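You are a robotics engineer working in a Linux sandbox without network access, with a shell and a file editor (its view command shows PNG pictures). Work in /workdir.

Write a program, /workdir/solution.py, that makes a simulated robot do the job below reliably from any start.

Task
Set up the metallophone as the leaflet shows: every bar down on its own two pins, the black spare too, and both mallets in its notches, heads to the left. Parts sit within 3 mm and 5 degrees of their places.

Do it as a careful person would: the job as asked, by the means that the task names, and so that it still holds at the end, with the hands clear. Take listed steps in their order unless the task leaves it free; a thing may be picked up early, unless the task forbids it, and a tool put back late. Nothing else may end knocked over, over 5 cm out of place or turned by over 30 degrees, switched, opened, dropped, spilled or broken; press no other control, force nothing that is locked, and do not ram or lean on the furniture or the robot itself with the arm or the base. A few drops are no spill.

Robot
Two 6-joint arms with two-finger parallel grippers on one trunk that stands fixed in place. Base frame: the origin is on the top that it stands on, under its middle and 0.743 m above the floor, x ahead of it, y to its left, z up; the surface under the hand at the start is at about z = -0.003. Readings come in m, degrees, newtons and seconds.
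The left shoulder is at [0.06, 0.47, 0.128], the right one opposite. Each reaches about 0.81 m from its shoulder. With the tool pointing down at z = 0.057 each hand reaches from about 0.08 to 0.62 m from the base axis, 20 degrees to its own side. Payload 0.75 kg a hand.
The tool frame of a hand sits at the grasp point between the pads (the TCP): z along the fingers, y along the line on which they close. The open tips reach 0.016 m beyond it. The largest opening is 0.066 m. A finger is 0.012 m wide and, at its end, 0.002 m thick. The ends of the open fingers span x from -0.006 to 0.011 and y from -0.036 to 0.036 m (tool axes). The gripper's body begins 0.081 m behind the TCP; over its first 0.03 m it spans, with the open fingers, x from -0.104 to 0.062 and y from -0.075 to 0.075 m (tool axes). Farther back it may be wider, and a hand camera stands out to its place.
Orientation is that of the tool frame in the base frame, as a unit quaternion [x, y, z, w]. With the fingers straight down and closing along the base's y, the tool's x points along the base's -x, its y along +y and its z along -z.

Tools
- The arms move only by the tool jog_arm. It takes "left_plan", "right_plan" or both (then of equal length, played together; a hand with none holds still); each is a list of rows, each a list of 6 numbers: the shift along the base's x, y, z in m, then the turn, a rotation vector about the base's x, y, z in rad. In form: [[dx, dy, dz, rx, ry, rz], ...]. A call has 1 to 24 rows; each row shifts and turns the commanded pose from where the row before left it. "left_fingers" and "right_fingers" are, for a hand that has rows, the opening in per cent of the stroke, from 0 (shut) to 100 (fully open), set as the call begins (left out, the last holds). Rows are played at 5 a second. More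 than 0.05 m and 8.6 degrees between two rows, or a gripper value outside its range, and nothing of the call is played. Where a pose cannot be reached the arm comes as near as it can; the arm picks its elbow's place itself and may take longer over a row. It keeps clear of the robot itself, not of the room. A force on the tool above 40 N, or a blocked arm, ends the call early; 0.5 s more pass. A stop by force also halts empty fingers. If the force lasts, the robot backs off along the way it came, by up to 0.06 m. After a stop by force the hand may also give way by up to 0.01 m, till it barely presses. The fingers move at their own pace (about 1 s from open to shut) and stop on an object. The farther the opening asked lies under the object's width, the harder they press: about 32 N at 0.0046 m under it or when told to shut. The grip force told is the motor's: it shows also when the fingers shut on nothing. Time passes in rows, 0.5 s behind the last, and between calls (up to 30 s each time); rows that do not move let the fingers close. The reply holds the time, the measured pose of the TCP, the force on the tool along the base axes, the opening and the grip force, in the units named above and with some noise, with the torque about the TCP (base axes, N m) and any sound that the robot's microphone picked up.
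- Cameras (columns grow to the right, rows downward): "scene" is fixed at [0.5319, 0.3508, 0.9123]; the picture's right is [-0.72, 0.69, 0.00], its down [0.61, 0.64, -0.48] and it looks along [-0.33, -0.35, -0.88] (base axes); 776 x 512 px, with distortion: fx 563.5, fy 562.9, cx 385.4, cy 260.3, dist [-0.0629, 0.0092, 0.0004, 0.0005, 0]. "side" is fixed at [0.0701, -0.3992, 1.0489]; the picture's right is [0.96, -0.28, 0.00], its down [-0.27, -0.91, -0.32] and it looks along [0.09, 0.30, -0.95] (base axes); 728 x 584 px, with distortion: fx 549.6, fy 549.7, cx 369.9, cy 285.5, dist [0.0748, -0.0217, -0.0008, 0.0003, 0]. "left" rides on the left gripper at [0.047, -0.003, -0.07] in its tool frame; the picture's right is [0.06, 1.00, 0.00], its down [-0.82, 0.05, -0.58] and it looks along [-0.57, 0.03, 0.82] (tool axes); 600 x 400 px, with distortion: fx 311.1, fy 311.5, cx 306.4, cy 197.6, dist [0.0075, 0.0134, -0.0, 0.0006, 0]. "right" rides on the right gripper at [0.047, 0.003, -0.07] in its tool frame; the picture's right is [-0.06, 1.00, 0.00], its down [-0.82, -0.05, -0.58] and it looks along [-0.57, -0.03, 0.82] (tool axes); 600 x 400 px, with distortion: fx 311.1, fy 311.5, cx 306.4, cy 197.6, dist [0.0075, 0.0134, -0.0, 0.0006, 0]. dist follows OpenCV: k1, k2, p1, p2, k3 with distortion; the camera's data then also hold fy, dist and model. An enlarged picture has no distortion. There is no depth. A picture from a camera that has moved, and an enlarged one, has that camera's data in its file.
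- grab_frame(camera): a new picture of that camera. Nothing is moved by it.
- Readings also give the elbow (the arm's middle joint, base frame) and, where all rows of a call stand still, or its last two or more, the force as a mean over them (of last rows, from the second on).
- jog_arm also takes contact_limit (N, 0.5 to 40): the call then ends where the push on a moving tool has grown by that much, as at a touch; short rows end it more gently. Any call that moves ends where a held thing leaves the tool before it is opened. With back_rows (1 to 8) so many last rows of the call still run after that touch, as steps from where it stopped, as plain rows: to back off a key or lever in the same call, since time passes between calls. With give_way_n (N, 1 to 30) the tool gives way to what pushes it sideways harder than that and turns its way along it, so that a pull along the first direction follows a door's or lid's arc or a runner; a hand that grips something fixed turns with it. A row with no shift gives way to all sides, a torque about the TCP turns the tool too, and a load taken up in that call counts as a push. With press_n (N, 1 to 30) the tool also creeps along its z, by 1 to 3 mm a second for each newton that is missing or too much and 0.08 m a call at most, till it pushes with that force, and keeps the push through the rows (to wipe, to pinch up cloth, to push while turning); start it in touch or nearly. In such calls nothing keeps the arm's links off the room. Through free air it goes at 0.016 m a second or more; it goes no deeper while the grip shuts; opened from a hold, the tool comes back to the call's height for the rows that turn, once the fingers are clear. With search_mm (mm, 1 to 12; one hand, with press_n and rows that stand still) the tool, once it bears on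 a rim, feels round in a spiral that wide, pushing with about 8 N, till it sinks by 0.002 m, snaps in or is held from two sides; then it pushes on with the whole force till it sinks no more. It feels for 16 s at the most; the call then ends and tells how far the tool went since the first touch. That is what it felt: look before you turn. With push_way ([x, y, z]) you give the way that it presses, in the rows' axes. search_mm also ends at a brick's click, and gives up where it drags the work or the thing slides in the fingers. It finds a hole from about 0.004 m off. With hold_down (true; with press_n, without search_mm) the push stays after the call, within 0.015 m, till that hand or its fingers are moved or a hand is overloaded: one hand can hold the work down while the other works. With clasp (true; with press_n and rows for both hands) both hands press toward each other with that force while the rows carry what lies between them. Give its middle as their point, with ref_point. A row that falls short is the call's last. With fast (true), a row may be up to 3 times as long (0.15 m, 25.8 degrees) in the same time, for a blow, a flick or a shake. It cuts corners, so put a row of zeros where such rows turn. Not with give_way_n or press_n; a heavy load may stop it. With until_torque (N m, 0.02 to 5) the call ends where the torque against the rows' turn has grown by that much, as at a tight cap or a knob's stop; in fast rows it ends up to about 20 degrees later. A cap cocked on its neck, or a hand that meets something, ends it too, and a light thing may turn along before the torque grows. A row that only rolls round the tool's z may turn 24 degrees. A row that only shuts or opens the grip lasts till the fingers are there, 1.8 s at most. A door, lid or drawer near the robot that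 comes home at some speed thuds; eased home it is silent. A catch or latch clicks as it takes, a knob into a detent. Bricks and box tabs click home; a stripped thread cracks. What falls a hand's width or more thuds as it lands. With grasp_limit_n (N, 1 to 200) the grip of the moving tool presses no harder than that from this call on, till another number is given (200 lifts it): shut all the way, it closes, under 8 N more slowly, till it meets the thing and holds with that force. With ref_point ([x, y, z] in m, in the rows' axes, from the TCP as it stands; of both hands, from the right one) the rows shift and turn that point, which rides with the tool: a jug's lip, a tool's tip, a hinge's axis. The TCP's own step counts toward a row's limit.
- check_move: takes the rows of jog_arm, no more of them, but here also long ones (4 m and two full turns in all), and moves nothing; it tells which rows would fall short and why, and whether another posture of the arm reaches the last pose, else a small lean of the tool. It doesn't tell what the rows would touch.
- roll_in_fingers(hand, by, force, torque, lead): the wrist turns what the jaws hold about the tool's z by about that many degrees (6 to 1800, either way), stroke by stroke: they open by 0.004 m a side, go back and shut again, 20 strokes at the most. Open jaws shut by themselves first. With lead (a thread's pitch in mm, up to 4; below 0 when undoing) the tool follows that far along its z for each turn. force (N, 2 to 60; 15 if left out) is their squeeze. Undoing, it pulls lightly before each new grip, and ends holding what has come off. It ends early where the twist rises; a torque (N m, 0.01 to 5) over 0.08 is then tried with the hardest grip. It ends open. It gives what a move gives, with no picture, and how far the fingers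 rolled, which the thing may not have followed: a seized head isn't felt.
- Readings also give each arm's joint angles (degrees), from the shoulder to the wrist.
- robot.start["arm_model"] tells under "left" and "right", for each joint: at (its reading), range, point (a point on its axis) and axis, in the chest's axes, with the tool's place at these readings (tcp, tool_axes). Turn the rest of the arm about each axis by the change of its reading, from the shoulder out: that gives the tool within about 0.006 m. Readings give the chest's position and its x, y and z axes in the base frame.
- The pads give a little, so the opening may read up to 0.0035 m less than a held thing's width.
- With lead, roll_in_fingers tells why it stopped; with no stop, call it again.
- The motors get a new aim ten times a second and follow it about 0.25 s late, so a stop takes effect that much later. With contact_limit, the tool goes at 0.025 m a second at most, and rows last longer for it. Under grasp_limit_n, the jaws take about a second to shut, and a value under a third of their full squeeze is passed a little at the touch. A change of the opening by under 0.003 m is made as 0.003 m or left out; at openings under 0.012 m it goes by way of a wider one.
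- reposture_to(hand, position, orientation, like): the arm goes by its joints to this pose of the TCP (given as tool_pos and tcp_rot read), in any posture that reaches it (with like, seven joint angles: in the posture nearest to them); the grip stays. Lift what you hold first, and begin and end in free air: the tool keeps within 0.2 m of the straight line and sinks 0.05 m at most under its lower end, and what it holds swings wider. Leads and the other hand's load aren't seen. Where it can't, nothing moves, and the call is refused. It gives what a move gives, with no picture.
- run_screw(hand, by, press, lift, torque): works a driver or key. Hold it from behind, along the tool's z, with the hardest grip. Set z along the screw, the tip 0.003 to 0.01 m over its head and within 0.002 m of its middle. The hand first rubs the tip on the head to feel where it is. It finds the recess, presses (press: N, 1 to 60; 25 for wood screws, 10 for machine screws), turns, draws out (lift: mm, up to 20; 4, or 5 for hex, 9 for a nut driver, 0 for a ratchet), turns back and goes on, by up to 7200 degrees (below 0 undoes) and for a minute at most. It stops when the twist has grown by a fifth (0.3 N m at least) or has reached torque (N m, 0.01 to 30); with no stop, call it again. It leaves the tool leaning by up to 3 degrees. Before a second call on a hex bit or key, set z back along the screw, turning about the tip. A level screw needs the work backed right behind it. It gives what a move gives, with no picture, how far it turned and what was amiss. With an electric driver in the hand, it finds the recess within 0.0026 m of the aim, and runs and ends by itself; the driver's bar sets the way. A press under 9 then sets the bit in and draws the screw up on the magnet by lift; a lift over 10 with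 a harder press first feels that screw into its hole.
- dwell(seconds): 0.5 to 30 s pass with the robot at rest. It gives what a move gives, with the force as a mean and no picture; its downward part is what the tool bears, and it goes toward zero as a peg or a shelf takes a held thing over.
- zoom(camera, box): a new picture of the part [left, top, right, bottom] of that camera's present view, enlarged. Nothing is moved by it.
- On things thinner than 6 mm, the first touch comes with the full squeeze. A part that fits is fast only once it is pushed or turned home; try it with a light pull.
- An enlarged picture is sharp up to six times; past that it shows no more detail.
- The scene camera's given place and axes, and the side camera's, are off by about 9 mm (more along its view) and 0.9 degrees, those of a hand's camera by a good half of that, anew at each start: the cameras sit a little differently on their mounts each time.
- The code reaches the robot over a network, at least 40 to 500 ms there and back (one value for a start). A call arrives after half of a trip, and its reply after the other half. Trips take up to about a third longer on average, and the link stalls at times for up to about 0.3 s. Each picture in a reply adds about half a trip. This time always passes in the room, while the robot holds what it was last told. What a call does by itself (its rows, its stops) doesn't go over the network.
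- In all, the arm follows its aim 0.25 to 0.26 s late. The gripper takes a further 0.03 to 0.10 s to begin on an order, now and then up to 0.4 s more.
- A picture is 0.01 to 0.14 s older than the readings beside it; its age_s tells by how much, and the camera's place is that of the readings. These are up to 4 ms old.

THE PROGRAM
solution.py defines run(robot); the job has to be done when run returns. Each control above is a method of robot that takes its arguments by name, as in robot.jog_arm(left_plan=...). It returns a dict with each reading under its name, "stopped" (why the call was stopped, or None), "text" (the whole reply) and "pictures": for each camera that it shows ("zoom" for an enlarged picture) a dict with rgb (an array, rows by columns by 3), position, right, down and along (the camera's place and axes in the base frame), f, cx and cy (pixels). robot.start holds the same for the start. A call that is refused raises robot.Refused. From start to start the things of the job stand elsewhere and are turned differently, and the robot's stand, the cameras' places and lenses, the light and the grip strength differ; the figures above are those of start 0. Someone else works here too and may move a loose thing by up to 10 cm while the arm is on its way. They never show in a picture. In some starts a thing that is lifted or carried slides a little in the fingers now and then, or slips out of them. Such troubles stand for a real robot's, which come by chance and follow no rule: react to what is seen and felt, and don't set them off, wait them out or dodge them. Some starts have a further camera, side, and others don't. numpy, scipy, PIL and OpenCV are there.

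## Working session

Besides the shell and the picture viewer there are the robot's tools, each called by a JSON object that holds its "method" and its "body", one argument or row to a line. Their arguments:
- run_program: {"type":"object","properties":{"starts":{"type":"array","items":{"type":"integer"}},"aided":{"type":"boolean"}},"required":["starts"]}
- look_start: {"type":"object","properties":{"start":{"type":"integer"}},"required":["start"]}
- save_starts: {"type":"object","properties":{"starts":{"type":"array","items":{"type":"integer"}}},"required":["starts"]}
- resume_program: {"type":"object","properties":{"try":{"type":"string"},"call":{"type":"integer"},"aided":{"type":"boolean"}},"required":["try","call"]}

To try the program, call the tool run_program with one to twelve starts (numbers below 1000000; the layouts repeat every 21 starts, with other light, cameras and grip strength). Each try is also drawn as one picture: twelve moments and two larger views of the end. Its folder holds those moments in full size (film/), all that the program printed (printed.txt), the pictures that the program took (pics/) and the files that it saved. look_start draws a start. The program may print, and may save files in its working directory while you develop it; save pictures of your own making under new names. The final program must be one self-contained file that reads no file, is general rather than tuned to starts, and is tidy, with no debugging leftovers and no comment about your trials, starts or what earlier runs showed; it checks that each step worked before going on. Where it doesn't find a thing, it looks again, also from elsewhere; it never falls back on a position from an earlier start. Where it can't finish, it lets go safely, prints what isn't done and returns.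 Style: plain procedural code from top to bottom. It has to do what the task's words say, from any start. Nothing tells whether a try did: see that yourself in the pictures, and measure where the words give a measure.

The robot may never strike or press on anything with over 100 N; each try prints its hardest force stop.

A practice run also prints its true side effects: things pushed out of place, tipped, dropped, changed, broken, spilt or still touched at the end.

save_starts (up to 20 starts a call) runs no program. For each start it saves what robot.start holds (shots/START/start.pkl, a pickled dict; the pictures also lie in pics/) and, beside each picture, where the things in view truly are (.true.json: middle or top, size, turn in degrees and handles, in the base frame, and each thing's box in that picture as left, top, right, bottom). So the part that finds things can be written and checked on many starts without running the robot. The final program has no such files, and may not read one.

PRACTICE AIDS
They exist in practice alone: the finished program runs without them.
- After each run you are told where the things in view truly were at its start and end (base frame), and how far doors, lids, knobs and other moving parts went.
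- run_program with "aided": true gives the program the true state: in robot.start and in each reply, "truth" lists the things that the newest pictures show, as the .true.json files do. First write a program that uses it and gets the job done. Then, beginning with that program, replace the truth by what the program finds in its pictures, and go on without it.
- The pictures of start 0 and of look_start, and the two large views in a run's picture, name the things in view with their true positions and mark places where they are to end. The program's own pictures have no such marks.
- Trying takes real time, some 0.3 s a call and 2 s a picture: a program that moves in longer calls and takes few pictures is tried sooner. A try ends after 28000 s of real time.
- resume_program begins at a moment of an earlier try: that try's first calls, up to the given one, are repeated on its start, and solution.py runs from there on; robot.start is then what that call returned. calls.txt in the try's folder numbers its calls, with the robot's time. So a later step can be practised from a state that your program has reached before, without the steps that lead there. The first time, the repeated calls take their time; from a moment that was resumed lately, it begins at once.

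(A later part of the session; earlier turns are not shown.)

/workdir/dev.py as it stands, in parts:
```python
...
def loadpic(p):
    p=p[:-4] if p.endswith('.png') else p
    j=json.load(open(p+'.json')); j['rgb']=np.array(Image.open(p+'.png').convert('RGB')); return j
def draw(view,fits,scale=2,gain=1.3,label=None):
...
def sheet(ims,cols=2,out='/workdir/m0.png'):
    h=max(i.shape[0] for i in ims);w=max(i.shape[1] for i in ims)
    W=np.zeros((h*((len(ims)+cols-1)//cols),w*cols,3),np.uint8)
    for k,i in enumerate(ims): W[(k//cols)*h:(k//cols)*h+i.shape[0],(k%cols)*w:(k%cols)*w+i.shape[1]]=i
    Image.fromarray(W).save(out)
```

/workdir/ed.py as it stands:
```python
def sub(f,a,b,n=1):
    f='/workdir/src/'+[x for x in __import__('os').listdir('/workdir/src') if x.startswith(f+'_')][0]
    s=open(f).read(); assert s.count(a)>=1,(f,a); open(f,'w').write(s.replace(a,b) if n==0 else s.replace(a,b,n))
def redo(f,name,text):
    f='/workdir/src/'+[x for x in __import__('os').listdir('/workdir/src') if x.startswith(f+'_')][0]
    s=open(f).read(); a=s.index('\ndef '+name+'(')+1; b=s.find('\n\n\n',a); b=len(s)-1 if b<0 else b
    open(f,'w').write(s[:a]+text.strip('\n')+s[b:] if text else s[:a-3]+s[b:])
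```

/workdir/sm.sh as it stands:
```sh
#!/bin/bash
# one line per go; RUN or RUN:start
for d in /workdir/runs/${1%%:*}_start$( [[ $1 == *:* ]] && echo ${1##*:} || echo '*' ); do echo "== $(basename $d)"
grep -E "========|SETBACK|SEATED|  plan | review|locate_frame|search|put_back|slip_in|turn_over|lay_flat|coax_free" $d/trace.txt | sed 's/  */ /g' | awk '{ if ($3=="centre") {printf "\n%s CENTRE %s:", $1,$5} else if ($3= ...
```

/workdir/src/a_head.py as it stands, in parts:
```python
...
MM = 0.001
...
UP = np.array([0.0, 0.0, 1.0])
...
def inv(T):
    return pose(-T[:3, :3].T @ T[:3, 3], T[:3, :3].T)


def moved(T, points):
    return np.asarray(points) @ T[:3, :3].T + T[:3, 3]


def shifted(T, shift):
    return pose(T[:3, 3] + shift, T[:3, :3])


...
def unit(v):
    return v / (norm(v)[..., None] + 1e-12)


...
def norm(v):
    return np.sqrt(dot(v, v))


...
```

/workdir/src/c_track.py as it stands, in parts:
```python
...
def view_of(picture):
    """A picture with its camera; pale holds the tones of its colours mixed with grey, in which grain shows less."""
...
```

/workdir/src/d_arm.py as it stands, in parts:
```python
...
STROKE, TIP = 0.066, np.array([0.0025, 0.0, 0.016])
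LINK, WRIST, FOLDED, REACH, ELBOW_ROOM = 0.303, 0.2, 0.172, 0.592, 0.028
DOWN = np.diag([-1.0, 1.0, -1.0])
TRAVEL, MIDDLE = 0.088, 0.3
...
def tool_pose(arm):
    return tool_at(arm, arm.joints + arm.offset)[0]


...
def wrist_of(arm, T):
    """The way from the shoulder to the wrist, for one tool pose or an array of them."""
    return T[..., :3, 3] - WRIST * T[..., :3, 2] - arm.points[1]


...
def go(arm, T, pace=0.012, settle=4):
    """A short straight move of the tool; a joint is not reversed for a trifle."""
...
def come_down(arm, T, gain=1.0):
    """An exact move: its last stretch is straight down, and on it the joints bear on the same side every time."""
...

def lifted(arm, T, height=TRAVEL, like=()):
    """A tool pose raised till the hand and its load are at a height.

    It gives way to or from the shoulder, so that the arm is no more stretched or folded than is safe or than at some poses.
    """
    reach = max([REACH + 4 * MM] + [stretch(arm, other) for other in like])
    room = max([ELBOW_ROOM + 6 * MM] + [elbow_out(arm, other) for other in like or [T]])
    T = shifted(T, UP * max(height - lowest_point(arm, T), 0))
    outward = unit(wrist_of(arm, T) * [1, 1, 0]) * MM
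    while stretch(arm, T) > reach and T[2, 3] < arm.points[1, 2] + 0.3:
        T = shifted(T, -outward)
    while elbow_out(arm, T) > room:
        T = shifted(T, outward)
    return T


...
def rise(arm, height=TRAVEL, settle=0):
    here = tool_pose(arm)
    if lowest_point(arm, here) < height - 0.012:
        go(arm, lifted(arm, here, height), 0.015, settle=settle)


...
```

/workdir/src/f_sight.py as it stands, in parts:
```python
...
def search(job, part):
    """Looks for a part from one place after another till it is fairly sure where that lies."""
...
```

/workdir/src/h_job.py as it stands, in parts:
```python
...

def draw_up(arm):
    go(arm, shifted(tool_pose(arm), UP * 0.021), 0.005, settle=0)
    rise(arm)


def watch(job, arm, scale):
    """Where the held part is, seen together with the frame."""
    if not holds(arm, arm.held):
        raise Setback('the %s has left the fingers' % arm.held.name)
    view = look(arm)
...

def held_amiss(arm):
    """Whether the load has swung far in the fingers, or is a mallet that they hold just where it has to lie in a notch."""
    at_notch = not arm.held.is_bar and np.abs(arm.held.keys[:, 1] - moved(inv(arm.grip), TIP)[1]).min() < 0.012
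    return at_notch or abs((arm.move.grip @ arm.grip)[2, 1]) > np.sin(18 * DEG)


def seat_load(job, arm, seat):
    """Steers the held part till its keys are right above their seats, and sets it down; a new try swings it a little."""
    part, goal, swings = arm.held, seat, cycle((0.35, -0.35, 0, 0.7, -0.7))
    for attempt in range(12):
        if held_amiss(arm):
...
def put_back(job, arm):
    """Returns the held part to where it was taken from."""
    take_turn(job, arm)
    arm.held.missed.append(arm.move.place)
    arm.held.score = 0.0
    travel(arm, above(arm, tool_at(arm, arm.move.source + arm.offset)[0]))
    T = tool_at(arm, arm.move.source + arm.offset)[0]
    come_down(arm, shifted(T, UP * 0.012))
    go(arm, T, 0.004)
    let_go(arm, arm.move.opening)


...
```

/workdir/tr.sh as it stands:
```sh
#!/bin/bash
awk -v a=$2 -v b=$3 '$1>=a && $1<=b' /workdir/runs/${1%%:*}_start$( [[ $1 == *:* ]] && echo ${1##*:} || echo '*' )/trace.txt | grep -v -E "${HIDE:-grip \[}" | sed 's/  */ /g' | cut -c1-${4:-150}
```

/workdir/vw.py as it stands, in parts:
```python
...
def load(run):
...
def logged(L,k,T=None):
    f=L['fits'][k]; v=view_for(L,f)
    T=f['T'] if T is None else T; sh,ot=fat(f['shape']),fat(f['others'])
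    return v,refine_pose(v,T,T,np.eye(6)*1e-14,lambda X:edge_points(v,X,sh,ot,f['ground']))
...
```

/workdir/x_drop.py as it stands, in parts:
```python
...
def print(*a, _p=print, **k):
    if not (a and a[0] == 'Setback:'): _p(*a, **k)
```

```bash
cd /workdir && ./sm.sh 041 | grep -v '^$' | cut -c1-170; HIDE="spot|worth|frame sup|seat\?" ./tr.sh 041:60 44 85 150
```

```text
== 041_start41
0 spare black: locate_frame L+ L+ inF inT OK
429 first mallet: search L+ L+ inT
482 second mallet: R+ R+ inT OK review locate_frame
519 CENTRE second: OK review locate_frame
554 CENTRE second: OK review locate_frame
== 041_start52
162 long green: L- L- inF inT OK
500 second mallet: L+ L+ inT OK review locate_frame
527 CENTRE first: OK review locate_frame
== 041_start53
475 first mallet: search R+ R+ inT
529 second mallet: R+ R+ inT OK review locate_frame
556 CENTRE second: OK review locate_frame
591 CENTRE second: OK review locate_frame
== 041_start54
439 first mallet: search R+ R+ [453 right arm was stopped: stopped in row 4 (right hand): the held thing left]
480 second mallet: R+ R+ inT OK review locate_frame
== 041_start55
451 second mallet: R+ R+ inT OK review locate_frame
480 CENTRE first: OK
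512 CENTRE second: OK review locate_frame
== 041_start56
229 long purple: L+> L+> [245 frame is not where it was]
245 long purple: locate_frame
347 short orange: R+ R+ inF inT OK
521 first mallet: search R+ R+ inT
551 first mallet: R+ OK
553 second mallet: R+ R+ inT OK review locate_frame
583 CENTRE first: OK
611 CENTRE second:
630 second mallet: R+ OK review locate_frame
635 CENTRE second: OK review locate_frame
== 041_start57
479 second mallet: R+ R+ inT OK review locate_frame
511 CENTRE second: OK review locate_frame
== 041_start58
463 second mallet: L+ L+ inT OK review locate_frame
== 041_start59
450 second mallet: L+ L+ inT OK review locate_frame
478 CENTRE first: OK
506 CENTRE second: OK review locate_frame
== 041_start60
50 long red: L+ L+ [63 long red bar has to be taken anew]
63 long red: put_back search L+ L+ [86 long red bar has to be taken anew]
86 long red: put_back search L+ L+ [109 long red bar has to be taken anew]
109 long red: put_back search L+ L+ [132 long red bar has to be taken anew]
132 long red: put_back search L+ L+ [155 long red bar has to be taken anew]
155 long red: put_back search L+ L+ inT OK
590 first mallet: search R+ R+ [604 right arm was stopped: stopped in row 5 (right hand): the held thing left]
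627 second mallet: R+ R+ inT OK review locate_frame
== 041_start61
173 long teal: L+ L+ inF inT OK
493 second mallet: R+ R+ inT OK review locate_frame
521 CENTRE first: OK
553 CENTRE second: OK review locate_frame
571 CENTRE first: OK review locate_frame
== 041_start62
415 first mallet: search L+ L+ inT
469 second mallet: L+ L+ inT OK review locate_frame
 44 101.8 fit#47 black sup 0.99 n 181 off 0.2 [-0. 0.1 0. ] [ 0.2 -0. 0. ] 1.0 1.0 1.0
 44 101.8 grip [ 0.1 -9.3 -6.5] w 18.8
 44 101.8 misfit 1.51 [9.6 9.8]
 45 104.5 go l [ 351.6 -102.3 33.2] left [ 0. -1.2 2.5] [-0.4 -0. -0. ] w 18.8
 45 104.5 slip_in True
 45 104.5 let_go
 47 108.2 go l [ 351. -103.7 55.7] left [ 0.2 -0. -0.1] [ 0.2 -0.1 0. ] w 24.8
 48 109.6 go l [ 351.1 -103.7 103. ] left [-0.4 -0.5 -1.3] [-0. 0.1 -0.1] w 24.8
 48 109.6 inspect
 49 111.5 travel l [351.2 -91.5 103. ] left [2.6 0.9 2.9] [ 0.2 -0.1 0.1] w 66.0
 50 111.5 misfit 1.14 [1.8 2.5]
 50 111.5 fit#53 black sup 0.99 n 95 off 1.3 [ 0.2 1.5 -0.3] [-0.4 -0.1 -0. ] 1.0 1.0 1.0
 50 111.5 at [ 351.3 -120. 24.8] yaw -177.7 tilt -0.4 roll -0 SEATED
 50 111.5 advance ======== long red bar
 50 111.5 plan left cost 3.7 way 1 place 18 open 40 lean 20 seat
 50 111.5 inspect
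 51 117.4 travel l [158.9 340. 102.2] left [2.7 1.6 2.6] [-0.5 -0.9 0.7] w 66.0
 52 117.4 misfit 266.69 [-27.5 -27.5]
 52 117.4 fit#54 red sup 1.00 n 166 off 1.7 [ 1.4 -5.2 -8.2] [ 0.2 -0.6 0.3] 1.0 1.0 1.0
 52 117.4 fit#55 orange sup 0.94 n 127 off 1.3 [ 2.9 -1. -9.1] [-0.6 -0.6 -0.1] 1.0 0.9 0.9
 52 117.4 fit#56 teal sup 0.94 n 105 off 1.7 [ -3.2 -2.9 -10.9] [-2.2 1.3 0.9] 1.0 0.9 0.8
 52 117.4 at [167. 325.6 9.8] yaw 19.7 tilt 0.2 roll 0 
 52 117.4 plan left cost 3.6 way 1 place 18 open 40 lean 20 seat
 52 117.4 grasp
 54 123.6 down l [163.1 336.5 38.8] left [ 2.9 -1.2 1.9] [-0.4 -0.8 0.2] w 40.0
 55 123.6 fit#57 red sup 0.97 n 224 off 1.0 [0. 0.8 3.5] [ 0.1 -0. 0.1] 1.0 1.0 0.8
 55 123.6 tip [ 2.7 16.5 13.5] True
 56 126.8 go l [162.7 337.3 23.3] left [-1.2 0.1 -0.5] [-0.1 0.1 0.1] w 40.0
 57 126.8 fit#58 red sup 0.93 n 220 off 0.3 [0.3 0.4 1. ] [-0. 0. 0.1] 1.0 0.8 0.7
 57 126.8 tip [-1.2 19.9 -5.2] True
 59 131.1 go l [161.7 336.9 43.3] left [-0.1 -0.8 -0.3] [-0.2 0.3 -0.8] w 18.8
 60 132.7 go l [161.6 336. 102.2] left [-0.5 0.6 0.6] [-0. -0.1 -0.2] w 18.8
 60 132.7 deliver
 62 139.2 travel l [291.1 153.4 105.5] left [-0.1 1.9 -1.2] [-0. -0.3 0.7] w 18.8
 63 139.2 fit#59 red sup 0.36 n 71 off 4.3 [-0.9 -4.9 -1.1] [ 1.1 -0. -2.7] 0.5 0.1 0.1
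 63 139.2 fit#60 red sup 0.99 n 172 off 3.3 [-0.2 1.4 7.1] [-27.2 0.3 -0.9] 1.0 1.0 0.9
 63 139.2 grip [-0. 21.8 -3.8] w 18.8
 63 139.2 seat_load
 63 139.2 SETBACK the long red bar has to be taken anew
 63 139.2 advance ======== long red bar
 63 139.2 put_back
 64 142.2 go l [295.9 152. 131.1] left [-0.5 -0.3 -0.3] [-0.1 0.2 -0.4] w 18.8
 66 148.8 travel l [164.5 328.8 130.8] left [1.3 0.9 3.1] [ 0.1 -0. 0.4] w 18.8
 67 153.2 down l [161.8 336.2 34.4] left [ 1.2 -0.5 -0. ] [ 0.2 -0. 0.3] w 18.8
 68 155.5 go l [161.8 336.2 22.4] left [ 1.5 -1.1 0.5] [-0.1 -0.1 -0. ] w 18.8
 68 155.5 let_go
 70 159.4 go l [162.1 336.7 42.5] left [-1.2 -0.8 0.6] [-0.2 0.2 -0.1] w 39.8
 71 161.2 go l [160.9 335.9 102.2] left [-0. -0.2 0.6] [-0.1 0.1 -0.5] w 39.8
 71 161.2 search
 72 164.6 travel l [328. 437.1 220. ] left [-0.2 1.3 -1.3] [0.1 0.7 0.7] w 66.0
 73 164.6 plan left cost 6.1 way 1 place 30 open 25 lean 20 seat
 73 164.6 inspect
 74 170.3 travel l [161.5 342.1 102.2] left [1.9 2.2 2.7] [-0.5 -0.6 0.4] w 66.0
 75 170.3 misfit 265.26 [-27.5 -27.5]
 75 170.3 fit#65 red sup 1.00 n 166 off 1.7 [ 1.3 1.7 -7.7] [ 0.3 -0.2 0.5] 1.0 1.0 1.0
 75 170.3 fit#66 red sup 1.00 n 168 off 1.3 [ 0.1 0.1 -0.2] [-0.3 6.6 0. ] 1.0 1.0 1.0
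 75 170.3 fit#67 red sup 0.99 n 164 off 1.0 [-0.3 0.1 0.3] [ 0.2 -5. 0. ] 1.0 1.0 1.0
 75 170.3 fit#68 red sup 0.99 n 166 off 3.3 [-0.1 0.1 -0.4] [-0.4 16.7 0.1] 1.0 1.0 0.9
 75 170.3 fit#69 red sup 0.80 n 137 off 0.4 [ 0.5 -0.4 -0.7] [ 0.6 -1.9 0.3] 0.9 0.5 0.2
 75 170.3 fit#70 orange sup 0.96 n 129 off 1.4 [ 2.3 -0.8 -9. ] [-0.7 -1.1 0.7] 1.0 0.9 0.9
 75 170.3 fit#71 teal sup 0.86 n 95 off 1.5 [-3.3 -1.9 -8.7] [-0.5 1.2 0.8] 0.9 0.8 0.8
 75 170.3 at [167. 322.8 10.3] yaw 19.9 tilt 0.3 roll 0 
 75 170.3 plan left cost 5.6 way 1 place 30 open 25 lean 20 seat
 75 170.3 grasp
 77 177.1 down l [159. 345. 39.4] left [ 0.6 -0.6 0.5] [ 0.2 -0.3 0.4] w 24.6
 78 177.1 fit#72 red sup 0.96 n 206 off 1.0 [0.8 1.5 2.6] [-0.1 0. 0.2] 1.0 0.9 0.8
 78 177.1 tip [ 0.1 29.7 13.2] True
 79 180.1 go l [159.1 346.7 22.9] left [ 0.2 -0.2 1.7] [-0.3 -0.2 -0.3] w 24.8
 80 180.1 fit#73 red sup 0.92 n 201 off 0.4 [0.2 0.4 0.9] [-0.4 0.1 0. ] 1.0 0.8 0.6
 80 180.1 tip [ 0.1 31. -3.1] True
 82 184.2 go l [158.7 346.1 45.5] left [ 1.2 -1.1 -1.3] [-0.1 0.4 0.4] w 18.8
 83 185.8 go l [162.2 341.8 102.2] left [ 0.4 2.8 -1.9] [ 0.2 -0.2 -0.4] w 18.8
 83 185.8 deliver
 85 192.3 travel l [303.1 153.8 105.5] left [-1.9 -0.6 -1.3] [ 0.1 -0.1 -0.1] w 18.8
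```

```bash
cd /workdir && cat > pv.py <<'E'
import pickle, glob, re, sys, numpy as np
np.set_printoptions(suppress=True, precision=1, linewidth=220)
rows = []
for d in sorted(glob.glob('runs/0[234][0-9]_*')):
    if int(d[5:8]) < int(sys.argv[1]): continue
    try: L = pickle.load(open(d + '/log.pkl', 'rb'))
    except Exception as e: continue
    lines = open(d + '/trace.txt').read().split('\n')
    cur = None; mal = False; out = []; plan = ''; tip = ''
    for l in lines:
        w = l.split()
        if len(w) < 3: continue
        if '========' in l: mal = 'bar' in l and 'advance' in l; name = ' '.join(w[4:6])
        if not mal: continue
        if w[2] == 'plan': plan = w[3:]
        if w[2] == 'tip': tip = re.search(r'\[(.*)\]', l).group(1)
        if w[2] in ('turn_over', 'lay_flat'): cur = None
        if w[2] == 'grasp': cur = dict(call=w[0], fits=[], grips=[], name=name); out.append(cur)
        if cur is not None and w[2].startswith('fit#'): last = int(w[2][4:]); 
        if cur is not None and w[2] == 'grip':
            cur.setdefault('plan', plan); cur.setdefault('tip', tip)
            f = L['fits'][last]; cur['fits'].append(f); cur['grips'].append((np.array(re.search(r'\[(.*)\]', l).group(1).split(), float), float(w[-1])))
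    for c in out:
        if not c['fits']: continue
        a0 = c['fits'][0]['T0'][:3, 1]
        ang = [(np.degrees(np.arctan2(f['T'][2, 1], f['T'][1, 1]) - np.arctan2(a0[2], a0[1])) + 180) % 360 - 180 for f in c['fits']]
        p = c['plan']
        gf = [m[2][p[0] + '_grip_force'] for m in L['moves'] if m[0] <= c['fits'][0]['n']][-1]
        rows.append(dict(run=d[5:].replace('_start', ':'), call=c['call'], name=c['name'], arm=p[0][0], way=int(p[4]), place=int(p[6]), lean=int(p[10]), kind=p[11], tip=np.array(c['tip'].split(), float), w=c['grips'][0][1], F=gf, ang=np.array(ang), grip=c['grips'][-1][0]))
pickle.dump(rows, open('pv.pkl', 'wb'))
print(len(rows))
for r in rows:
    if np.abs(r['ang']).max() > 7: print(r['run'], r['call'], r['name'], r['arm'], r['way'], 'p', r['place'], 'lean', r['lean'], r['kind'], 'tip', r['tip'], 'w', r['w'], 'F', r['F'], np.round(r['ang'][:7]).astype(int))
E
python3 pv.py 26 | sed 's/  */ /g'
```

```text
1006
026:28 583 short yellow r -1 p -6 lean 20 seat tip [-1.1 -8.5 -3.8] w 19.0 F 21.5 [-23 -23 -22 -22 -22 -22]
026:40 518 short red l 1 p 12 lean 0 RELAY tip [ 0.6 12.5 -3.5] w 19.0 F 26.7 [3 8 8]
027:27 355 short yellow r -1 p -6 lean 20 seat tip [-1. -7.8 -3.7] w 19.0 F 32.3 [-37 -37 -37 -37]
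027:39 43 long red l -1 p -18 lean 10 seat tip [ 0.1 -17.3 -3.4] w 18.9 F 33.0 [18 18 18 18]
029:22 377 long purple l -1 p -18 lean 10 seat tip [ -0.3 -19.2 -6.3] w 18.9 F 33.3 [ 1 1 1 -1 -4 -5 -5]
029:22 564 long purple l -1 p -30 lean 10 seat tip [ -0.6 -28.5 -5.3] w 18.8 F 33.2 [ 0 0 0 -3 -5 -5 -5]
029:22 730 long purple l -1 p -18 lean 0 seat tip [ -0.3 -16.8 -6.5] w 18.9 F 33.0 [ 0 3 1 -3 -6 -7 -6]
029:22 896 short orange l -1 p -12 lean 0 seat tip [ -0.4 -11.2 -8.2] w 18.8 F 33.1 [-1 0 0 -2 -5 -5 -5]
029:35 778 short teal r 1 p 12 lean 0 seat tip [-0.6 12.5 -1.6] w 18.9 F 28.4 [ 1 1 10 18 18 18 20]
033:19 408 long blue r -1 p -18 lean 0 seat tip [ 1.5 -17.2 -5.7] w 3.9 F 27.8 [-9 -1]
033:5 242 long green r 1 p 18 lean 0 seat tip [-0.8 17.1 -6. ] w 19.1 F 29.4 [ -1 -1 0 -8 -16 -16 -16]
033:5 321 long green r -1 p -18 lean 0 seat tip [ -0.4 -18.7 -5.5] w 19.1 F 28.8 [ 0 1 1 13 24 25 25]
033:5 385 long green r 1 p 6 lean 10 seat tip [-0. 7.9 -4.2] w 19.1 F 29.0 [ 0 -1 0 -9 -21 -20 -21]
033:5 463 long green r -1 p -30 lean 10 seat tip [ 0.7 -30.2 -4.3] w 19.1 F 28.6 [ 0 0 0 10 10 10 14]
033:7 289 long yellow l -1 p -18 lean 0 seat tip [ -2.4 -17.2 -6.9] w 4.2 F 33.1 [6 7]
039:104 97 long yellow l 1 p 18 lean 20 seat tip [ 0.4 21.1 -4.7] w 19.1 F 24.6 [-7 -7 -7 -7]
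040:48 321 short yellow r -1 p -6 lean 20 seat tip [-1.4 -7.8 -5.5] w 18.9 F 32.9 [-36 -36 -36]
040:49 339 short yellow r -1 p -6 lean 30 seat tip [ 1.4 -8.8 -4.5] w 18.7 F 32.7 [-23 -23 -23 -23]
041:57 397 short teal l -1 p -12 lean 0 seat tip [ 0.1 -11.8 -5.3] w 18.5 F 32.4 [16 17 17 16]
041:60 52 long red l 1 p 18 lean 20 seat tip [-1.2 19.9 -5.2] w 18.8 F 33.0 [-27]
041:60 75 long red l 1 p 30 lean 20 seat tip [ 0.1 31. -3.1] w 18.8 F 32.4 [-20]
041:60 98 long red l 1 p 6 lean 20 seat tip [-1.2 7.1 -5.3] w 18.8 F 33.1 [-23]
041:60 121 long red l 1 p 18 lean 20 seat tip [-0.3 18.6 -4. ] w 18.8 F 32.8 [-21]
041:60 144 long red l 1 p 30 lean 20 seat tip [-0.2 31.9 -3.5] w 18.8 F 33.3 [-18]
041:60 167 long red l 1 p -6 lean 10 seat tip [ 1.9 -5.7 -5.5] w 18.8 F 33.2 [-10 -10 -10 -10]
041:60 434 short yellow r 1 p 12 lean 0 seat tip [-0.5 11. -4.3] w 18.8 F 32.5 [8 8 8 8 8 8]
041:61 211 long blue r -1 p -18 lean 0 seat tip [ 1.2 -16.7 -5. ] w 19.0 F 20.9 [8 8 8 8]
```

```bash
cd /workdir && HIDE="spot|worth|fit#|seat\?" ./tr.sh 040:48 319 334 150;  HIDE="spot|worth|fit#|seat\?" ./tr.sh 040:49 337 352 150; HIDE="spot|worth|fit#|seat\?" ./tr.sh 041:57 395 409 150; python3 vw.py 041:60 2 1 p52 p57 p63 p73
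```

```text
 320 760.2 travel r [ 168.7 -350. 102.1] left [3.9 0. 0.9] [-0.3 0.1 -0.6] w 65.9
 321 760.2 misfit 263.21 [-31.1 -30.5]
 321 760.2 at [ 164.1 -351.6 15.7] yaw -18.7 tilt -0.1 roll -0 
 321 760.2 plan right cost 6.9 way -1 place -6 open 40 lean 20 seat
 321 760.2 grasp
 323 766.4 down r [ 164.2 -351.3 44.7] left [ 0.8 -0.5 0.6] [-0.5 -0.1 0.1] w 40.0
 324 766.4 tip [ 0.9 -9.2 16.1] True
 325 769.8 go r [ 164.6 -350. 25. ] left [-1.1 0.7 -1.5] [0.1 0.3 0. ] w 40.0
 326 769.8 tip [-1.4 -7.8 -5.5] True
 328 774.3 go r [ 163.5 -349.3 44.3] left [-0.3 -0.8 0.7] [ 0.3 -0.2 0.2] w 18.9
 329 775.9 go r [ 166.5 -345.1 102.2] left [-0.7 -1.5 1.1] [-0.1 0.2 0.3] w 18.9
 329 775.9 deliver
 330 780.6 travel r [ 204.3 -137.1 105.5] left [ 2. 0.9 -3.2] [-0.3 0.1 -0.5] w 18.9
 331 780.6 grip [ 0. -11.2 -3.2] w 18.9
 331 780.6 seat_load
 332 787.0 down r [ 223.5 -138.1 68.7] left [ 0.4 0.3 -3.8] [-0.4 0.1 -0. ] w 18.9
 333 787.0 grip [ 0. -11.1 -3.3] w 18.9
 333 787.0 misfit 0.82 [16.3 16.1]
 334 790.0 go r [ 223.5 -138. 57.2] left [ 0.3 -0.2 1.4] [-0.1 0.2 -0. ] w 18.9
 338 803.9 travel r [ 187.1 -332. 103.9] left [ 4.7 -1.4 6.2] [ 0.4 -0.4 -0.8] w 65.9
 339 803.9 misfit 261.08 [-27.5 -27.5]
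 339 803.9 at [ 158.8 -366.4 10.3] yaw -16.3 tilt -0.7 roll -0 
 339 803.9 plan right cost 9.0 way -1 place -6 open 28 lean 30 seat
 339 803.9 grasp
 341 813.5 travel r [ 159.4 -364.5 100.5] left [-0.8 -1.3 1.9] [-0. -0. 0.1] w 65.9
 343 818.7 down r [ 159.4 -364.3 38. ] left [-0.2 0.6 -0.3] [ 0.1 -0.1 0.1] w 28.1
 344 818.7 tip [ -0.4 -10.5 11.7] True
 345 822.0 go r [ 160.3 -362. 22. ] left [ 1.6 -0. 0.3] [-0.1 0. -0.3] w 28.1
 346 822.0 tip [ 1.4 -8.8 -4.5] True
 348 826.4 go r [ 161.8 -362.2 43.1] left [-1.4 -1.1 0.7] [0.3 0.3 0.2] w 18.7
 349 828.1 go r [ 160.4 -363.3 100.6] left [ 1.1 0.3 -0.9] [ 0.5 -0.4 -0.2] w 18.7
 349 828.1 deliver
 350 832.0 travel r [ 281.9 -137.8 104.2] left [ 2.1 -5. -2.6] [-0.5 0.8 -0.7] w 18.7
 351 832.0 grip [ -0.1 -10.1 -2.3] w 18.7
 351 832.0 seat_load
 352 837.8 down r [ 299.3 -132.1 70.3] left [-0.4 0.3 -1.4] [-0.4 0.3 -0.4] w 18.7
 396 867.5 travel l [350.6 275.7 104.1] left [0.6 0.2 0.5] [ 0.7 -0.1 -0.2] w 65.5
 397 867.5 misfit 299.73 [-32.8 -31.4]
 397 867.5 at [345.1 295.6 15.8] yaw 9.7 tilt -0.1 roll 0 
 397 867.5 plan left cost 2.9 way -1 place -12 open 40 lean 0 seat
 397 867.5 grasp
 399 872.8 down l [346.7 286.3 46.3] left [ 1.6 -2.4 2.2] [-0.1 -0.2 0.3] w 39.5
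 400 872.8 tip [ 0.5 -15. 15.2] True
 401 875.9 go l [346.9 286.6 28.4] left [ 0.5 0.8 -0.1] [ 0.1 -0.4 -0.2] w 39.5
 402 875.9 tip [ 0.1 -11.8 -5.3] True
 404 880.1 go l [346.5 288. 49. ] left [0.2 0.2 0.9] [-0.1 0.3 -0.1] w 18.9
 405 881.5 go l [346.6 288.2 104. ] left [-0.6 0.3 -0.6] [-0.2 -0.4 -0.2] w 18.5
 405 881.5 deliver
 408 895.2 travel l [245.9 70.3 107. ] left [ 1.6 0.3 -0.5] [0.7 0.4 0.3] w 18.5
 409 895.2 grip [ -0. -11. 1.3] w 18.5
 409 895.2 seat_load
(194, 194)
```

View /workdir/m0.png

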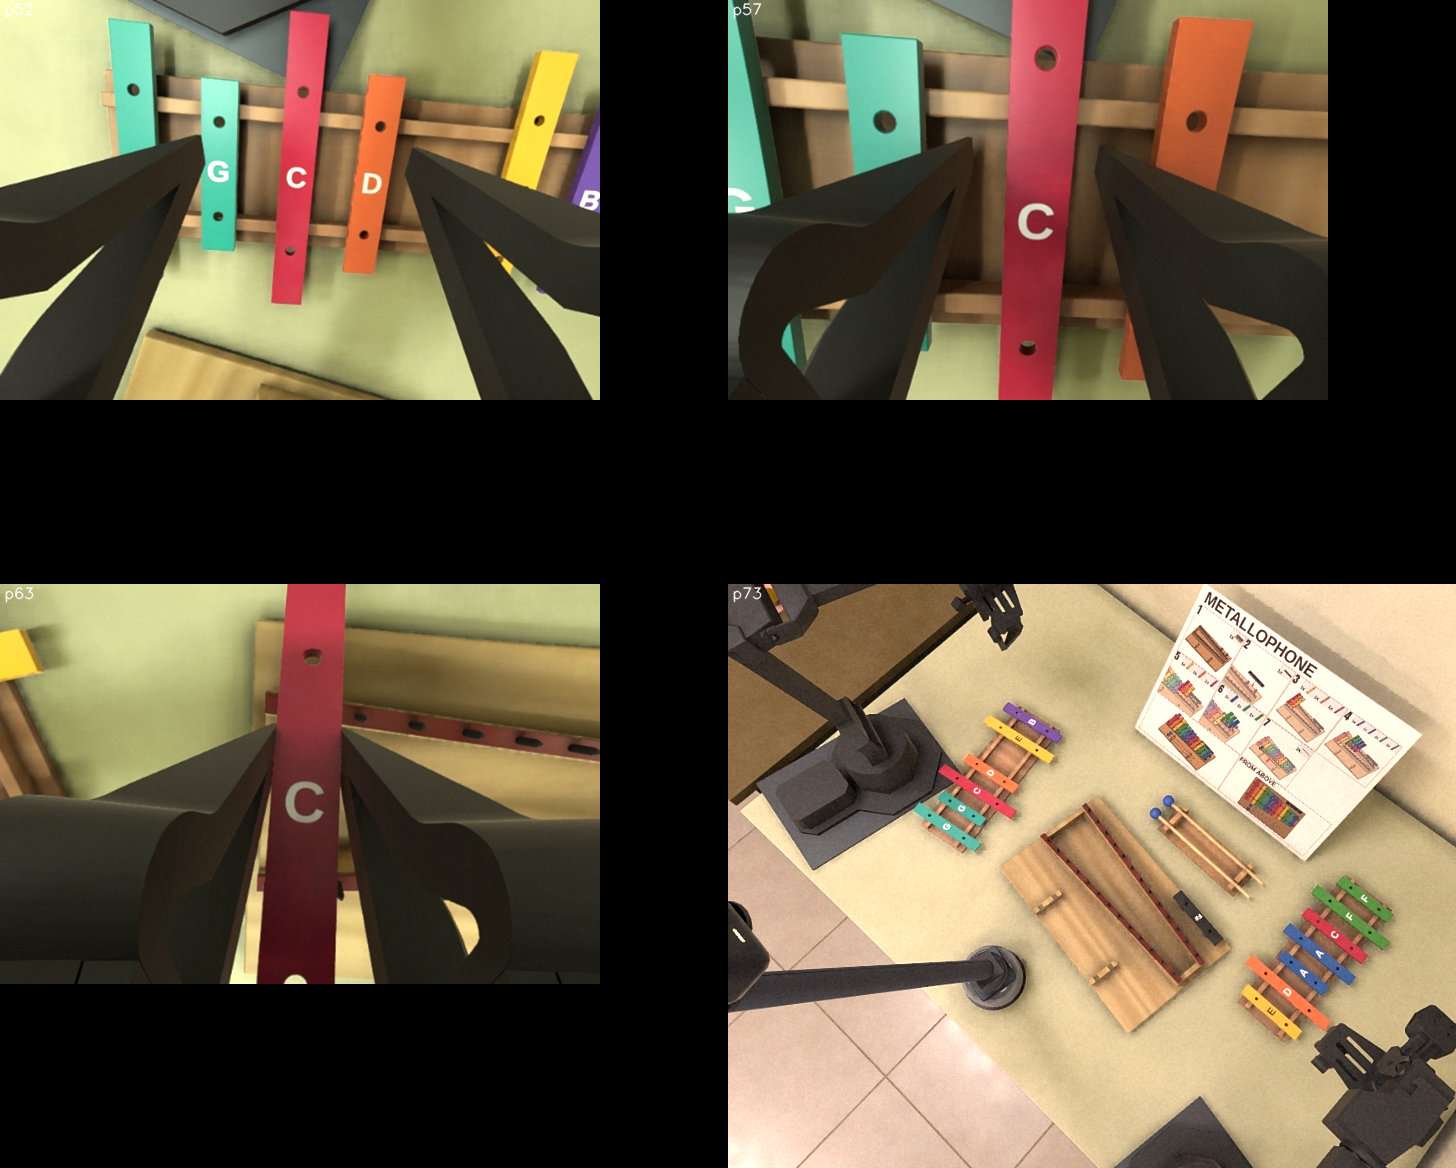

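```bash
cd /workdir && python3 - <<'E'
s=open('pv.py').read()
s=s.replace("        if w[2] == 'plan':","        if w[2] == 'at': at = np.array(re.search(r'\\[(.*)\\]', l).group(1).split() + [w[w.index('yaw') + 1]], float)\n        if w[2] == 'plan':")
s=s.replace("name=name); out","name=name, at=at); out").replace("name=c['name'],","name=c['name'], at=c['at'],")
s=s[:s.index("for r in rows:")]+'''
cols = 'red orange yellow green teal blue purple'.split()
for r in rows:
    a, b = r['name'].split(); r['len'] = 114 if a == 'spare' else 172 - 6.5 * (cols.index(b) + 7 * (a == 'short'))
    y = np.radians(r['at'][3]); d = np.array([-np.sin(y), np.cos(y)]); e = np.array([np.cos(y), np.sin(y)])
    P = np.array([r['at'][:2] + s * d * r['len'] / 2 + t * e * 10 for s in np.linspace(-1, 1, 9) for t in (-1, 1)])
    D = P - [60, 470 * np.sign(r['at'][1])]; k = np.linalg.norm(D, axis=1).argmin()
    r['d'] = np.linalg.norm(D[k]); r['az'] = np.degrees(np.arctan2(abs(D[k, 1]), D[k, 0]))
for r in sorted(rows, key=lambda r: r['d']):
    if r['d'] < 142: print('%.0f az %.0f' % (r['d'], r['az']), r['run'], r['call'], r['name'], r['arm'], r['way'], 'p', r['place'], 'lean', r['lean'], r['kind'], np.round(r['ang'][:1]).astype(int))
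'''
open('pv.py','w').write(s)
E
python3 pv.py 26 | sed 's/  */ /g'
```

```text
1006
90 az 35 040:49 339 short yellow r -1 p -6 lean 30 seat [-23]
96 az 44 041:60 52 long red l 1 p 18 lean 20 seat [-27]
97 az 45 041:60 98 long red l 1 p 6 lean 20 seat [-23]
98 az 46 041:60 75 long red l 1 p 30 lean 20 seat [-20]
98 az 81 041:60 301 long teal l 1 p 12 lean 20 seat [0]
99 az 46 041:60 121 long red l 1 p 18 lean 20 seat [-21]
100 az 51 037:111 489 short yellow r -1 p 12 lean 10 seat [-5]
101 az 46 041:60 144 long red l 1 p 30 lean 20 seat [-18]
101 az 47 041:60 167 long red l 1 p -6 lean 10 seat [-10]
101 az 38 027:27 355 short yellow r -1 p -6 lean 20 seat [-37]
102 az 42 040:48 321 short yellow r -1 p -6 lean 20 seat [-36]
103 az 45 027:39 43 long red l -1 p -18 lean 10 seat [18]
106 az 73 039:103 176 long teal l 1 p 18 lean 20 seat [-1]
106 az 72 041:61 176 long teal l 1 p 18 lean 20 seat [0]
108 az 16 040:49 70 long orange r 1 p 18 lean 10 RELAY [0]
108 az 44 041:41 108 long yellow l 1 p 18 lean 20 seat [-1]
111 az 84 027:39 185 long teal l 1 p 18 lean 20 seat [0]
111 az 39 026:28 583 short yellow r -1 p -6 lean 20 seat [-23]
113 az 45 039:104 97 long yellow l 1 p 18 lean 20 seat [-7]
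113 az 14 040:48 72 long orange r 1 p 18 lean 10 RELAY [0]
116 az 69 041:60 515 short teal l -1 p -12 lean 21 RELAY [0]
117 az 40 041:62 100 long yellow l 1 p 12 lean 10 seat [-6]
117 az 34 040:50 319 short yellow r 1 p 18 lean 20 seat [0]
118 az 72 026:40 311 long teal l -1 p -18 lean 10 seat [0]
119 az 104 033:20 116 long red l -1 p -18 lean 10 seat [0]
119 az 87 040:48 170 long teal l 1 p 18 lean 20 seat [-1]
120 az 103 041:41 53 long red l -1 p -18 lean 10 seat [0]
120 az 100 039:104 47 long red l -1 p -18 lean 10 seat [0]
122 az 17 037:111 117 long orange r 1 p 18 lean 10 RELAY [0]
124 az 11 027:27 92 long orange r 1 p 18 lean 10 seat [0]
124 az 79 041:41 272 short orange l 1 p 18 lean 20 seat [0]
124 az 6 041:59 191 long teal l -1 p -18 lean 30 seat [0]
125 az 58 041:41 19 spare black l 1 p 6 lean 20 seat [-1]
125 az 30 027:31 195 long teal l -1 p -18 lean 10 seat [0]
126 az 5 027:38 197 long teal l -1 p -18 lean 30 seat [6]
126 az 98 041:62 48 long red l -1 p -18 lean 10 seat [0]
126 az 26 039:103 324 short yellow r -1 p -18 lean 30 seat [0]
129 az 58 039:104 19 spare black l 1 p 6 lean 20 seat [-1]
129 az 3 041:58 186 long teal l -1 p -54 lean 30 seat [0]
130 az 44 033:20 200 long yellow l -1 p -18 lean 0 seat [3]
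130 az 55 040:48 45 long red l 1 p 18 lean 10 seat [0]
130 az 77 039:104 255 short orange l 1 p 18 lean 20 seat [-1]
131 az 37 027:29 325 short yellow r 1 p 12 lean 20 seat [0]
132 az 30 041:52 197 long teal l -1 p -18 lean 10 seat [4]
132 az 20 041:61 339 short yellow r -1 p -18 lean 30 seat [0]
132 az 36 029:29 529 short yellow r 1 p 12 lean 20 seat [1]
132 az 72 027:39 385 short teal l -1 p -18 lean 12 RELAY [0]
133 az 64 041:62 19 spare black l 1 p 0 lean 20 seat [-1]
134 az 75 041:62 263 short orange l 1 p 18 lean 20 seat [0]
136 az 94 027:27 175 long teal l 1 p 12 lean 10 seat [0]
136 az 18 033:7 247 long orange r -1 p -18 lean 0 seat [4]
137 az 30 041:41 218 long purple l -1 p -18 lean 10 seat [0]
138 az 52 027:27 64 long red l -1 p -30 lean 0 seat [0]
138 az 20 040:43 199 long teal l -1 p -18 lean 10 seat [0]
139 az 51 029:23 151 long orange r 1 p 18 lean 0 RELAY [0]
140 az 52 041:54 47 long red l -1 p -18 lean 0 seat [0]
141 az 46 037:102 75 long red l -1 p -18 lean 0 seat [0]
```

```bash
cd /workdir && cat > e9.py <<'E'
from ed import *
sub('d','''def lifted(arm, T, height=TRAVEL, like=()):''','''def off_shoulder(arm, T):
    """A tool pose moved outward till the load is clear of the block that the arm's shoulder takes up."""
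    load = np.zeros((0, 3)) if arm.held is None else moved(arm.grip, np.linspace(*arm.held.ends, 15))
    while np.any(np.abs(moved(T, load) - arm.points[1])[:, :2].max(1) < SHOULDER):
        T = shifted(T, unit(wrist_of(arm, T) * [1, 1, 0]) * MM)
    return T


def lifted(arm, T, height=TRAVEL, like=()):''')
sub('d','''        T = shifted(T, outward)
    return T
''','''        T = shifted(T, outward)
    return off_shoulder(arm, T)
''')
sub('d','''LINK, WRIST, FOLDED, REACH, ELBOW_ROOM = 0.303, 0.2, 0.172, 0.592, 0.028''','''SHOULDER, LINK, WRIST, FOLDED, REACH, ELBOW_ROOM = 0.103, 0.303, 0.2, 0.172, 0.592, 0.028''')
redo('h','draw_up','''
def draw_up(arm):
    """Lifts the hand; a load that reaches under the shoulder is first drawn out from there."""
    T = shifted(tool_pose(arm), UP * 0.021)
    go(arm, T, 0.005, settle=0)
    if off_shoulder(arm, T) is not T:
        go(arm, off_shoulder(arm, T), 0.005, settle=0)
    rise(arm)
''')
sub('h','''    come_down(arm, shifted(T, UP * 0.012))
    go(arm, T, 0.004)''','''    come_down(arm, off_shoulder(arm, shifted(T, UP * 0.012)))
    go(arm, T, 0.004)''')
redo('h','held_amiss','''
def held_amiss(arm):
    """Whether the load has swung far in the fingers, or is a mallet that they hold just where it has to lie in a notch.

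    More of a swing is put up with after other grips have failed.
    """
    part = arm.held
    at_notch = not part.is_bar and np.abs(part.keys[:, 1] - moved(inv(arm.grip), TIP)[1]).min() < 0.012
    return at_notch or abs((arm.move.grip @ arm.grip)[2, 1]) > 0.3 + 0.1 * len(part.missed)
''')
E
python3 e9.py; for a in "41 443 462" "53 489 508" "56 537 553" "62 428 448"; do set -- $a; echo "== $1"; HIDE="spot|worth|fit#|travel|let_go|deliver|seat_load|inspect|grip" ./tr.sh 041:$1 $2 $3 120; done
```

```text
== 41
 443 1031.1 go l [369.3 154.2 50.9] left [-0.7 0.9 -0.2] [0.5 0.6 0. ] w 5.5
 444 1032.7 go l [368.6 155.1 108.8] left [ 0.5 -0.2 1.3] [-0.1 -0.2 0. ] w 5.5
 447 1041.7 down l [130.2 -10.1 47.9] left [-0.2 -0.8 1.5] [-0.4 -0.1 0.1] w 5.5
 448 1041.7 misfit 0.99 [11.3 12.5]
 449 1045.0 go l [130.3 -10.4 36.5] left [-1.7 0.5 0.6] [-0.3 0.1 -0.1] w 5.5
 450 1045.0 misfit 1.41 [0.2 1.8]
 451 1047.3 go l [129. -10. 35.5] left [-0.4 0.2 1.6] [-0. 0.1 -0. ] w 5.5
 451 1047.3 slip_in True
 453 1052.0 go l [126. -10.5 58.3] left [ 1.4 1.8 -2.7] [ 0.5 0.3 -0.2] w 11.5
 454 1053.5 go l [127.3 -8.7 102.6] left [ 0.1 -0.3 -0.4] [-0.2 0. 0.2] w 11.5
 456 1055.4 misfit 1.86 [0.3 1.8]
 456 1055.4 seat? first mallet False [ 0.6 -4.6 -0.6 7.7 -5.2 11.9]
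 456 1055.4 at [105.3 67.2 24. ] yaw -166.8 tilt 4.5 roll -0 
 456 1055.4 advance ======== first mallet
 456 1055.4 plan right cost 1.4 way 1 place 104 open 27 lean 0 seat
 459 1068.9 misfit 9.29 [-0.6 11.9]
 459 1068.9 seat? first mallet False [ 0.1 -8.7 -4. 8.9 -9.1 3.3]
 459 1068.9 at [105. 71.4 21.7] yaw -167.4 tilt 2.6 roll -0 
 459 1068.9 plan right cost 0.8 way 1 place 104 open 27 lean 0 seat
 459 1068.9 grasp
 462 1077.8 down r [126.7 -26.1 57.7] left [-0.9 2.6 -0.9] [0.3 0.1 0.2] w 27.0
== 53
 491 1039.6 down r [232.5 -49.8 50.2] left [-2.1 0.1 -1.1] [-0.1 0.2 -0.1] w 5.0
 492 1039.6 misfit 4.37 [9.2 9.9]
 493 1044.0 down r [232.6 -49.4 50.2] left [-1. 0.5 -0.4] [-0.1 0.1 0.3] w 5.0
 494 1044.0 misfit 1.16 [11.1 11.9]
 495 1047.6 go r [232.7 -49.2 38.7] left [ 0.2 -0. 1. ] [0. 0.2 0.2] w 5.2
 496 1047.6 misfit 0.43 [-1.7 1.4]
 497 1049.7 go r [232.7 -49.3 38.6] left [-0.4 -0.1 0.5] [0.2 0.1 0. ] w 5.2
 497 1049.7 slip_in True
 499 1053.8 go r [232. -49.5 60. ] left [ 1.9 -1.8 -0.7] [-0.2 -0.2 -0.7] w 11.3
 500 1055.2 go r [233.9 -51.3 104.2] left [-0.7 0.7 0.5] [0.1 0.1 0.4] w 11.3
 502 1056.9 misfit 0.81 [-1.2 1.4]
 502 1056.9 seat? first mallet False [ 1. -1.3 -4. -0.4 -1.5 2.4]
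 502 1056.9 at [261.7 93.2 21.9] yaw 168.5 tilt 2.3 roll -0 
 502 1056.9 advance ======== first mallet
 502 1056.9 plan right cost 0.8 way 1 place 104 open 20 lean 0 seat
 504 1062.0 misfit 1.69 [-4. 2.4]
 504 1062.0 seat? first mallet False [ 1. -15.9 -14.4 0.1 -16. -9.5]
 504 1062.0 at [264.9 107.4 11.8] yaw 168.3 tilt 1.8 roll -0 
 504 1062.0 plan right cost 0.9 way 1 place 104 open 15 lean 0 seat
 504 1062.0 grasp
 507 1071.3 down r [244.4 9.1 46.3] left [ 0.9 0.9 -0.4] [ 0.2 0.1 -0.4] w 15.5
 508 1071.3 tip [ 0.7 83.9 2.5] True
== 56
 539 1240.0 down r [ 201.5 -117. 45.8] left [-2.7 0.1 -2.1] [-0.2 0.3 -0.3] w 5.6
 540 1240.0 misfit 3.55 [ 9.7 10.1]
 541 1244.4 down r [ 201.5 -117.1 45.9] left [-1.4 -1.4 -0.8] [-0.6 0.2 0. ] w 5.6
 542 1244.4 misfit 2.28 [10.3 12.2]
 543 1249.1 down r [ 201.6 -117.2 45.9] left [-0.4 0.5 0. ] [ 0.3 -0.3 0.2] w 5.6
 544 1249.1 misfit 0.98 [12.5 11.6]
 545 1252.7 go r [ 201.6 -117.3 34.4] left [-0.2 -2.4 -1.1] [-0.3 0.4 0.1] w 5.6
 546 1252.7 misfit 2.89 [-0.8 -0.7]
 546 1252.7 slip_in True
 548 1257.2 go r [ 201.9 -120.3 53.3] left [-0.1 -0.2 3.2] [ 0.2 -0.1 0. ] w 11.5
 549 1258.6 go r [ 201.9 -120.5 104. ] left [ 1.1 -0.9 -0.8] [-0.2 -0. -0.1] w 11.5
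 551 1260.4 misfit 2.89 [-0.8 -0.7]
 551 1260.4 seat? first mallet False [-0.2 1.2 0.1 -0.9 1. 7.6]
 551 1260.4 at [165.2 0.6 25.8] yaw -162.6 tilt 2.7 roll -0 
 551 1260.4 advance ======== first mallet
 551 1260.4 plan right cost 0.8 way 1 place 104 open 20 lean 0 seat
 553 1265.1 misfit 1.37 [0.1 7.6]
 553 1265.1 seat? first mallet True [ 0.1 3.4 -0.1 1.1 3.4 0. ]
 553 1265.1 at [165.9 -1.4 27.2] yaw -163.2 tilt 0.0 roll -0 SEATED
 553 1265.1 advance ======== second mallet
 553 1265.1 plan right cost 1.0 way 1 place 126 open 27 lean 0 seat
== 62
 428 961.4 go l [354.8 150. 46.1] left [1.1 0.1 2.8] [-0.2 0. -0.1] w 5.3
 429 962.9 go l [355.9 150.2 107.9] left [ 0.7 -0.3 0.2] [ 0. -0. 0.1] w 5.3
 432 971.2 down l [146.9 -9.7 45.5] left [-2.3 -3.2 1.2] [-0.5 -0.3 -0.1] w 5.3
 433 971.2 misfit 3.20 [12.2 13.2]
 434 975.5 down l [147. -10. 45.4] left [0.2 0.5 0.1] [0. 0. 0.2] w 5.3
 435 975.5 misfit 1.36 [12.1 11.9]
 436 978.5 go l [147. -10. 33.9] left [-1.4 -0.5 2. ] [-0.2 0. 0.3] w 5.3
 437 978.5 misfit 1.59 [2.3 2.3]
 438 980.6 go l [145.6 -10.4 33. ] left [-0.2 -0.4 -0.8] [ 0. -0.3 -0.1] w 5.3
 438 980.6 slip_in True
 440 984.3 go l [142.5 -11.5 52.6] left [ 0.7 1.8 -1.6] [ 0.2 -0.3 -0.1] w 11.2
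 441 985.8 go l [143.2 -9.8 102.7] left [ 0.3 -0.8 -0.5] [0.1 0. 0.3] w 11.2
 443 987.7 misfit 1.88 [-1.3 -1.2]
 443 987.7 seat? first mallet False [ 0.7 -0.7 -1.6 24.7 -2.6 0.8]
 443 987.7 at [129.2 65.4 25.2] yaw -174.1 tilt 0.9 roll -0 
 443 987.7 advance ======== first mallet
 443 987.7 plan right cost 1.3 way 1 place 104 open 27 lean 0 seat
 446 1001.2 misfit 24.88 [-1.6 0.8]
 446 1001.2 seat? first mallet False [-0.8 -6.4 -4. 21.5 -8.1 3. ]
 446 1001.2 at [128.9 71.2 21.8] yaw -173.4 tilt 2.5 roll -0 
 446 1001.2 plan right cost 0.8 way 1 place 104 open 27 lean 0 seat
 446 1001.2 grasp
```

```bash
cd /workdir && cat > mv.py <<'E'
from vw import *
# usage: mv.py cols scale RUN:START@CALL[/what] ...
ims=[]
for a in sys.argv[3:]:
    run,_,rest=a.partition('@'); n,_,what=rest.partition('/'); L=load(run); n=int(n)
    ks=[k for k,f in enumerate(L['fits']) if f['n']==n and f['what']==what]
    print(a, ' '.join('#%d:%.2f/%d'%(k,L['fits'][k]['support'],L['fits'][k]['count']) for k in ks))
    if ks:
        v,f=logged(L,ks[0]); ims.append(draw(v,[f],float(sys.argv[2]),1.3,a))
    else: ims.append(draw(view_of(loadpic(L['pics'][n])),[],float(sys.argv[2]),1.3,a))
sheet(ims,int(sys.argv[1]))
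E
python3 mv.py 2 1.1 041:41@456/ball 041:53@502/ball 041:56@551/ball 041:62@443/ball; for a in "41 456" "53 502" "56 551" "62 443"; do set -- $a; echo "== $1"; HIDE="spot|frame|travel|misfit|seat|at |plan|adv|insp" ./tr.sh 041:$1 $2 $2 120 | paste - - | cut -c12-; done
```

```text
041:41@456/ball #366:0.80/38 #367:0.91/44
041:53@502/ball #416:0.76/35 #417:0.81/37 #418:0.76/35 #419:0.81/37 #420:0.80/33 #421:0.00/0 #422:0.80/37 #423:0.45/23
041:56@551/ball #444:0.80/39 #445:0.87/45
041:62@443/ball #360:0.75/32 #361:0.97/42
== 41
 fit#366 ball sup 0.80 n 38 off 2.0 [-1.7 0. -0.1] [ 0.1 -0. -1.9] 1.0 0.5	 456 1055.4 worth 0.85
 fit#367 ball sup 0.91 n 44 off 2.2 [-1.2 -0. -3.3] [ 4.5 -0. -2.6] 1.0 0.8	 456 1055.4 worth 0.90
== 53
 fit#416 ball sup 0.76 n 35 off 1.9 [ 1. 7. -0.3] [0.1 0. 0.4] 0.9 0.6	 502 1056.9 worth 0.81
 fit#417 ball sup 0.81 n 37 off 0.5 [ 0.2 -0.6 -3.7] [ 2.2 -0. 0.4] 0.9 0.6	 502 1056.9 worth 0.81
 fit#418 ball sup 0.76 n 35 off 1.6 [ 0.3 -7.6 -8.4] [1.7 0. 1.1] 0.9 0.6	 502 1056.9 worth 0.75
 fit#419 ball sup 0.81 n 37 off 0.4 [ 0.5 -1.8 -3.6] [1.4 0. 0.3] 0.9 0.6	 502 1056.9 worth 0.81
 fit#420 ball sup 0.80 n 33 off 1.1 [ 0.7 4.2 -0.1] [2. 0. 1.1] 0.9 0.6	 502 1056.9 worth 0.80
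 fit#421 ball sup 0.00 n 0 off 0.0 [0. 0. 0.] [0. 0. 0.] 	 502 1056.9 worth 0.00
 fit#422 ball sup 0.80 n 37 off 1.8 [ 1.4 -7.3 -8.5] [ 1.9 -0. 1.9] 0.9 0.6	 502 1056.9 worth 0.80
 fit#423 ball sup 0.45 n 23 off 1.2 [ 0.1 -1.1 -6.1] [ 3.7 -0. 1.2] 0.4 0.6	 502 1056.9 worth 0.00
== 56
 fit#444 ball sup 0.80 n 39 off 0.9 [ 0. 3.3 -0.2] [ 0.1 -0. -0.2] 1.0 0.5	 551 1260.4 worth 0.86
 fit#445 ball sup 0.87 n 45 off 1.0 [ 0.3 3.6 -0.8] [2.7 0. 0.9] 1.0 0.7	 551 1260.4 worth 0.87
== 62
fit#360 ball sup 0.75 n 32 off 2.6 [-4.8 1.5 -0.2] [ 0.1 -0. -2. ] 1.0 0.3	 443 987.7 worth 0.00
fit#361 ball sup 0.97 n 42 off 1.0 [-0.9 1.5 -0.8] [ 0.9 -0. 0.7] 1.0 0.9	 443 987.7 worth 0.97
```

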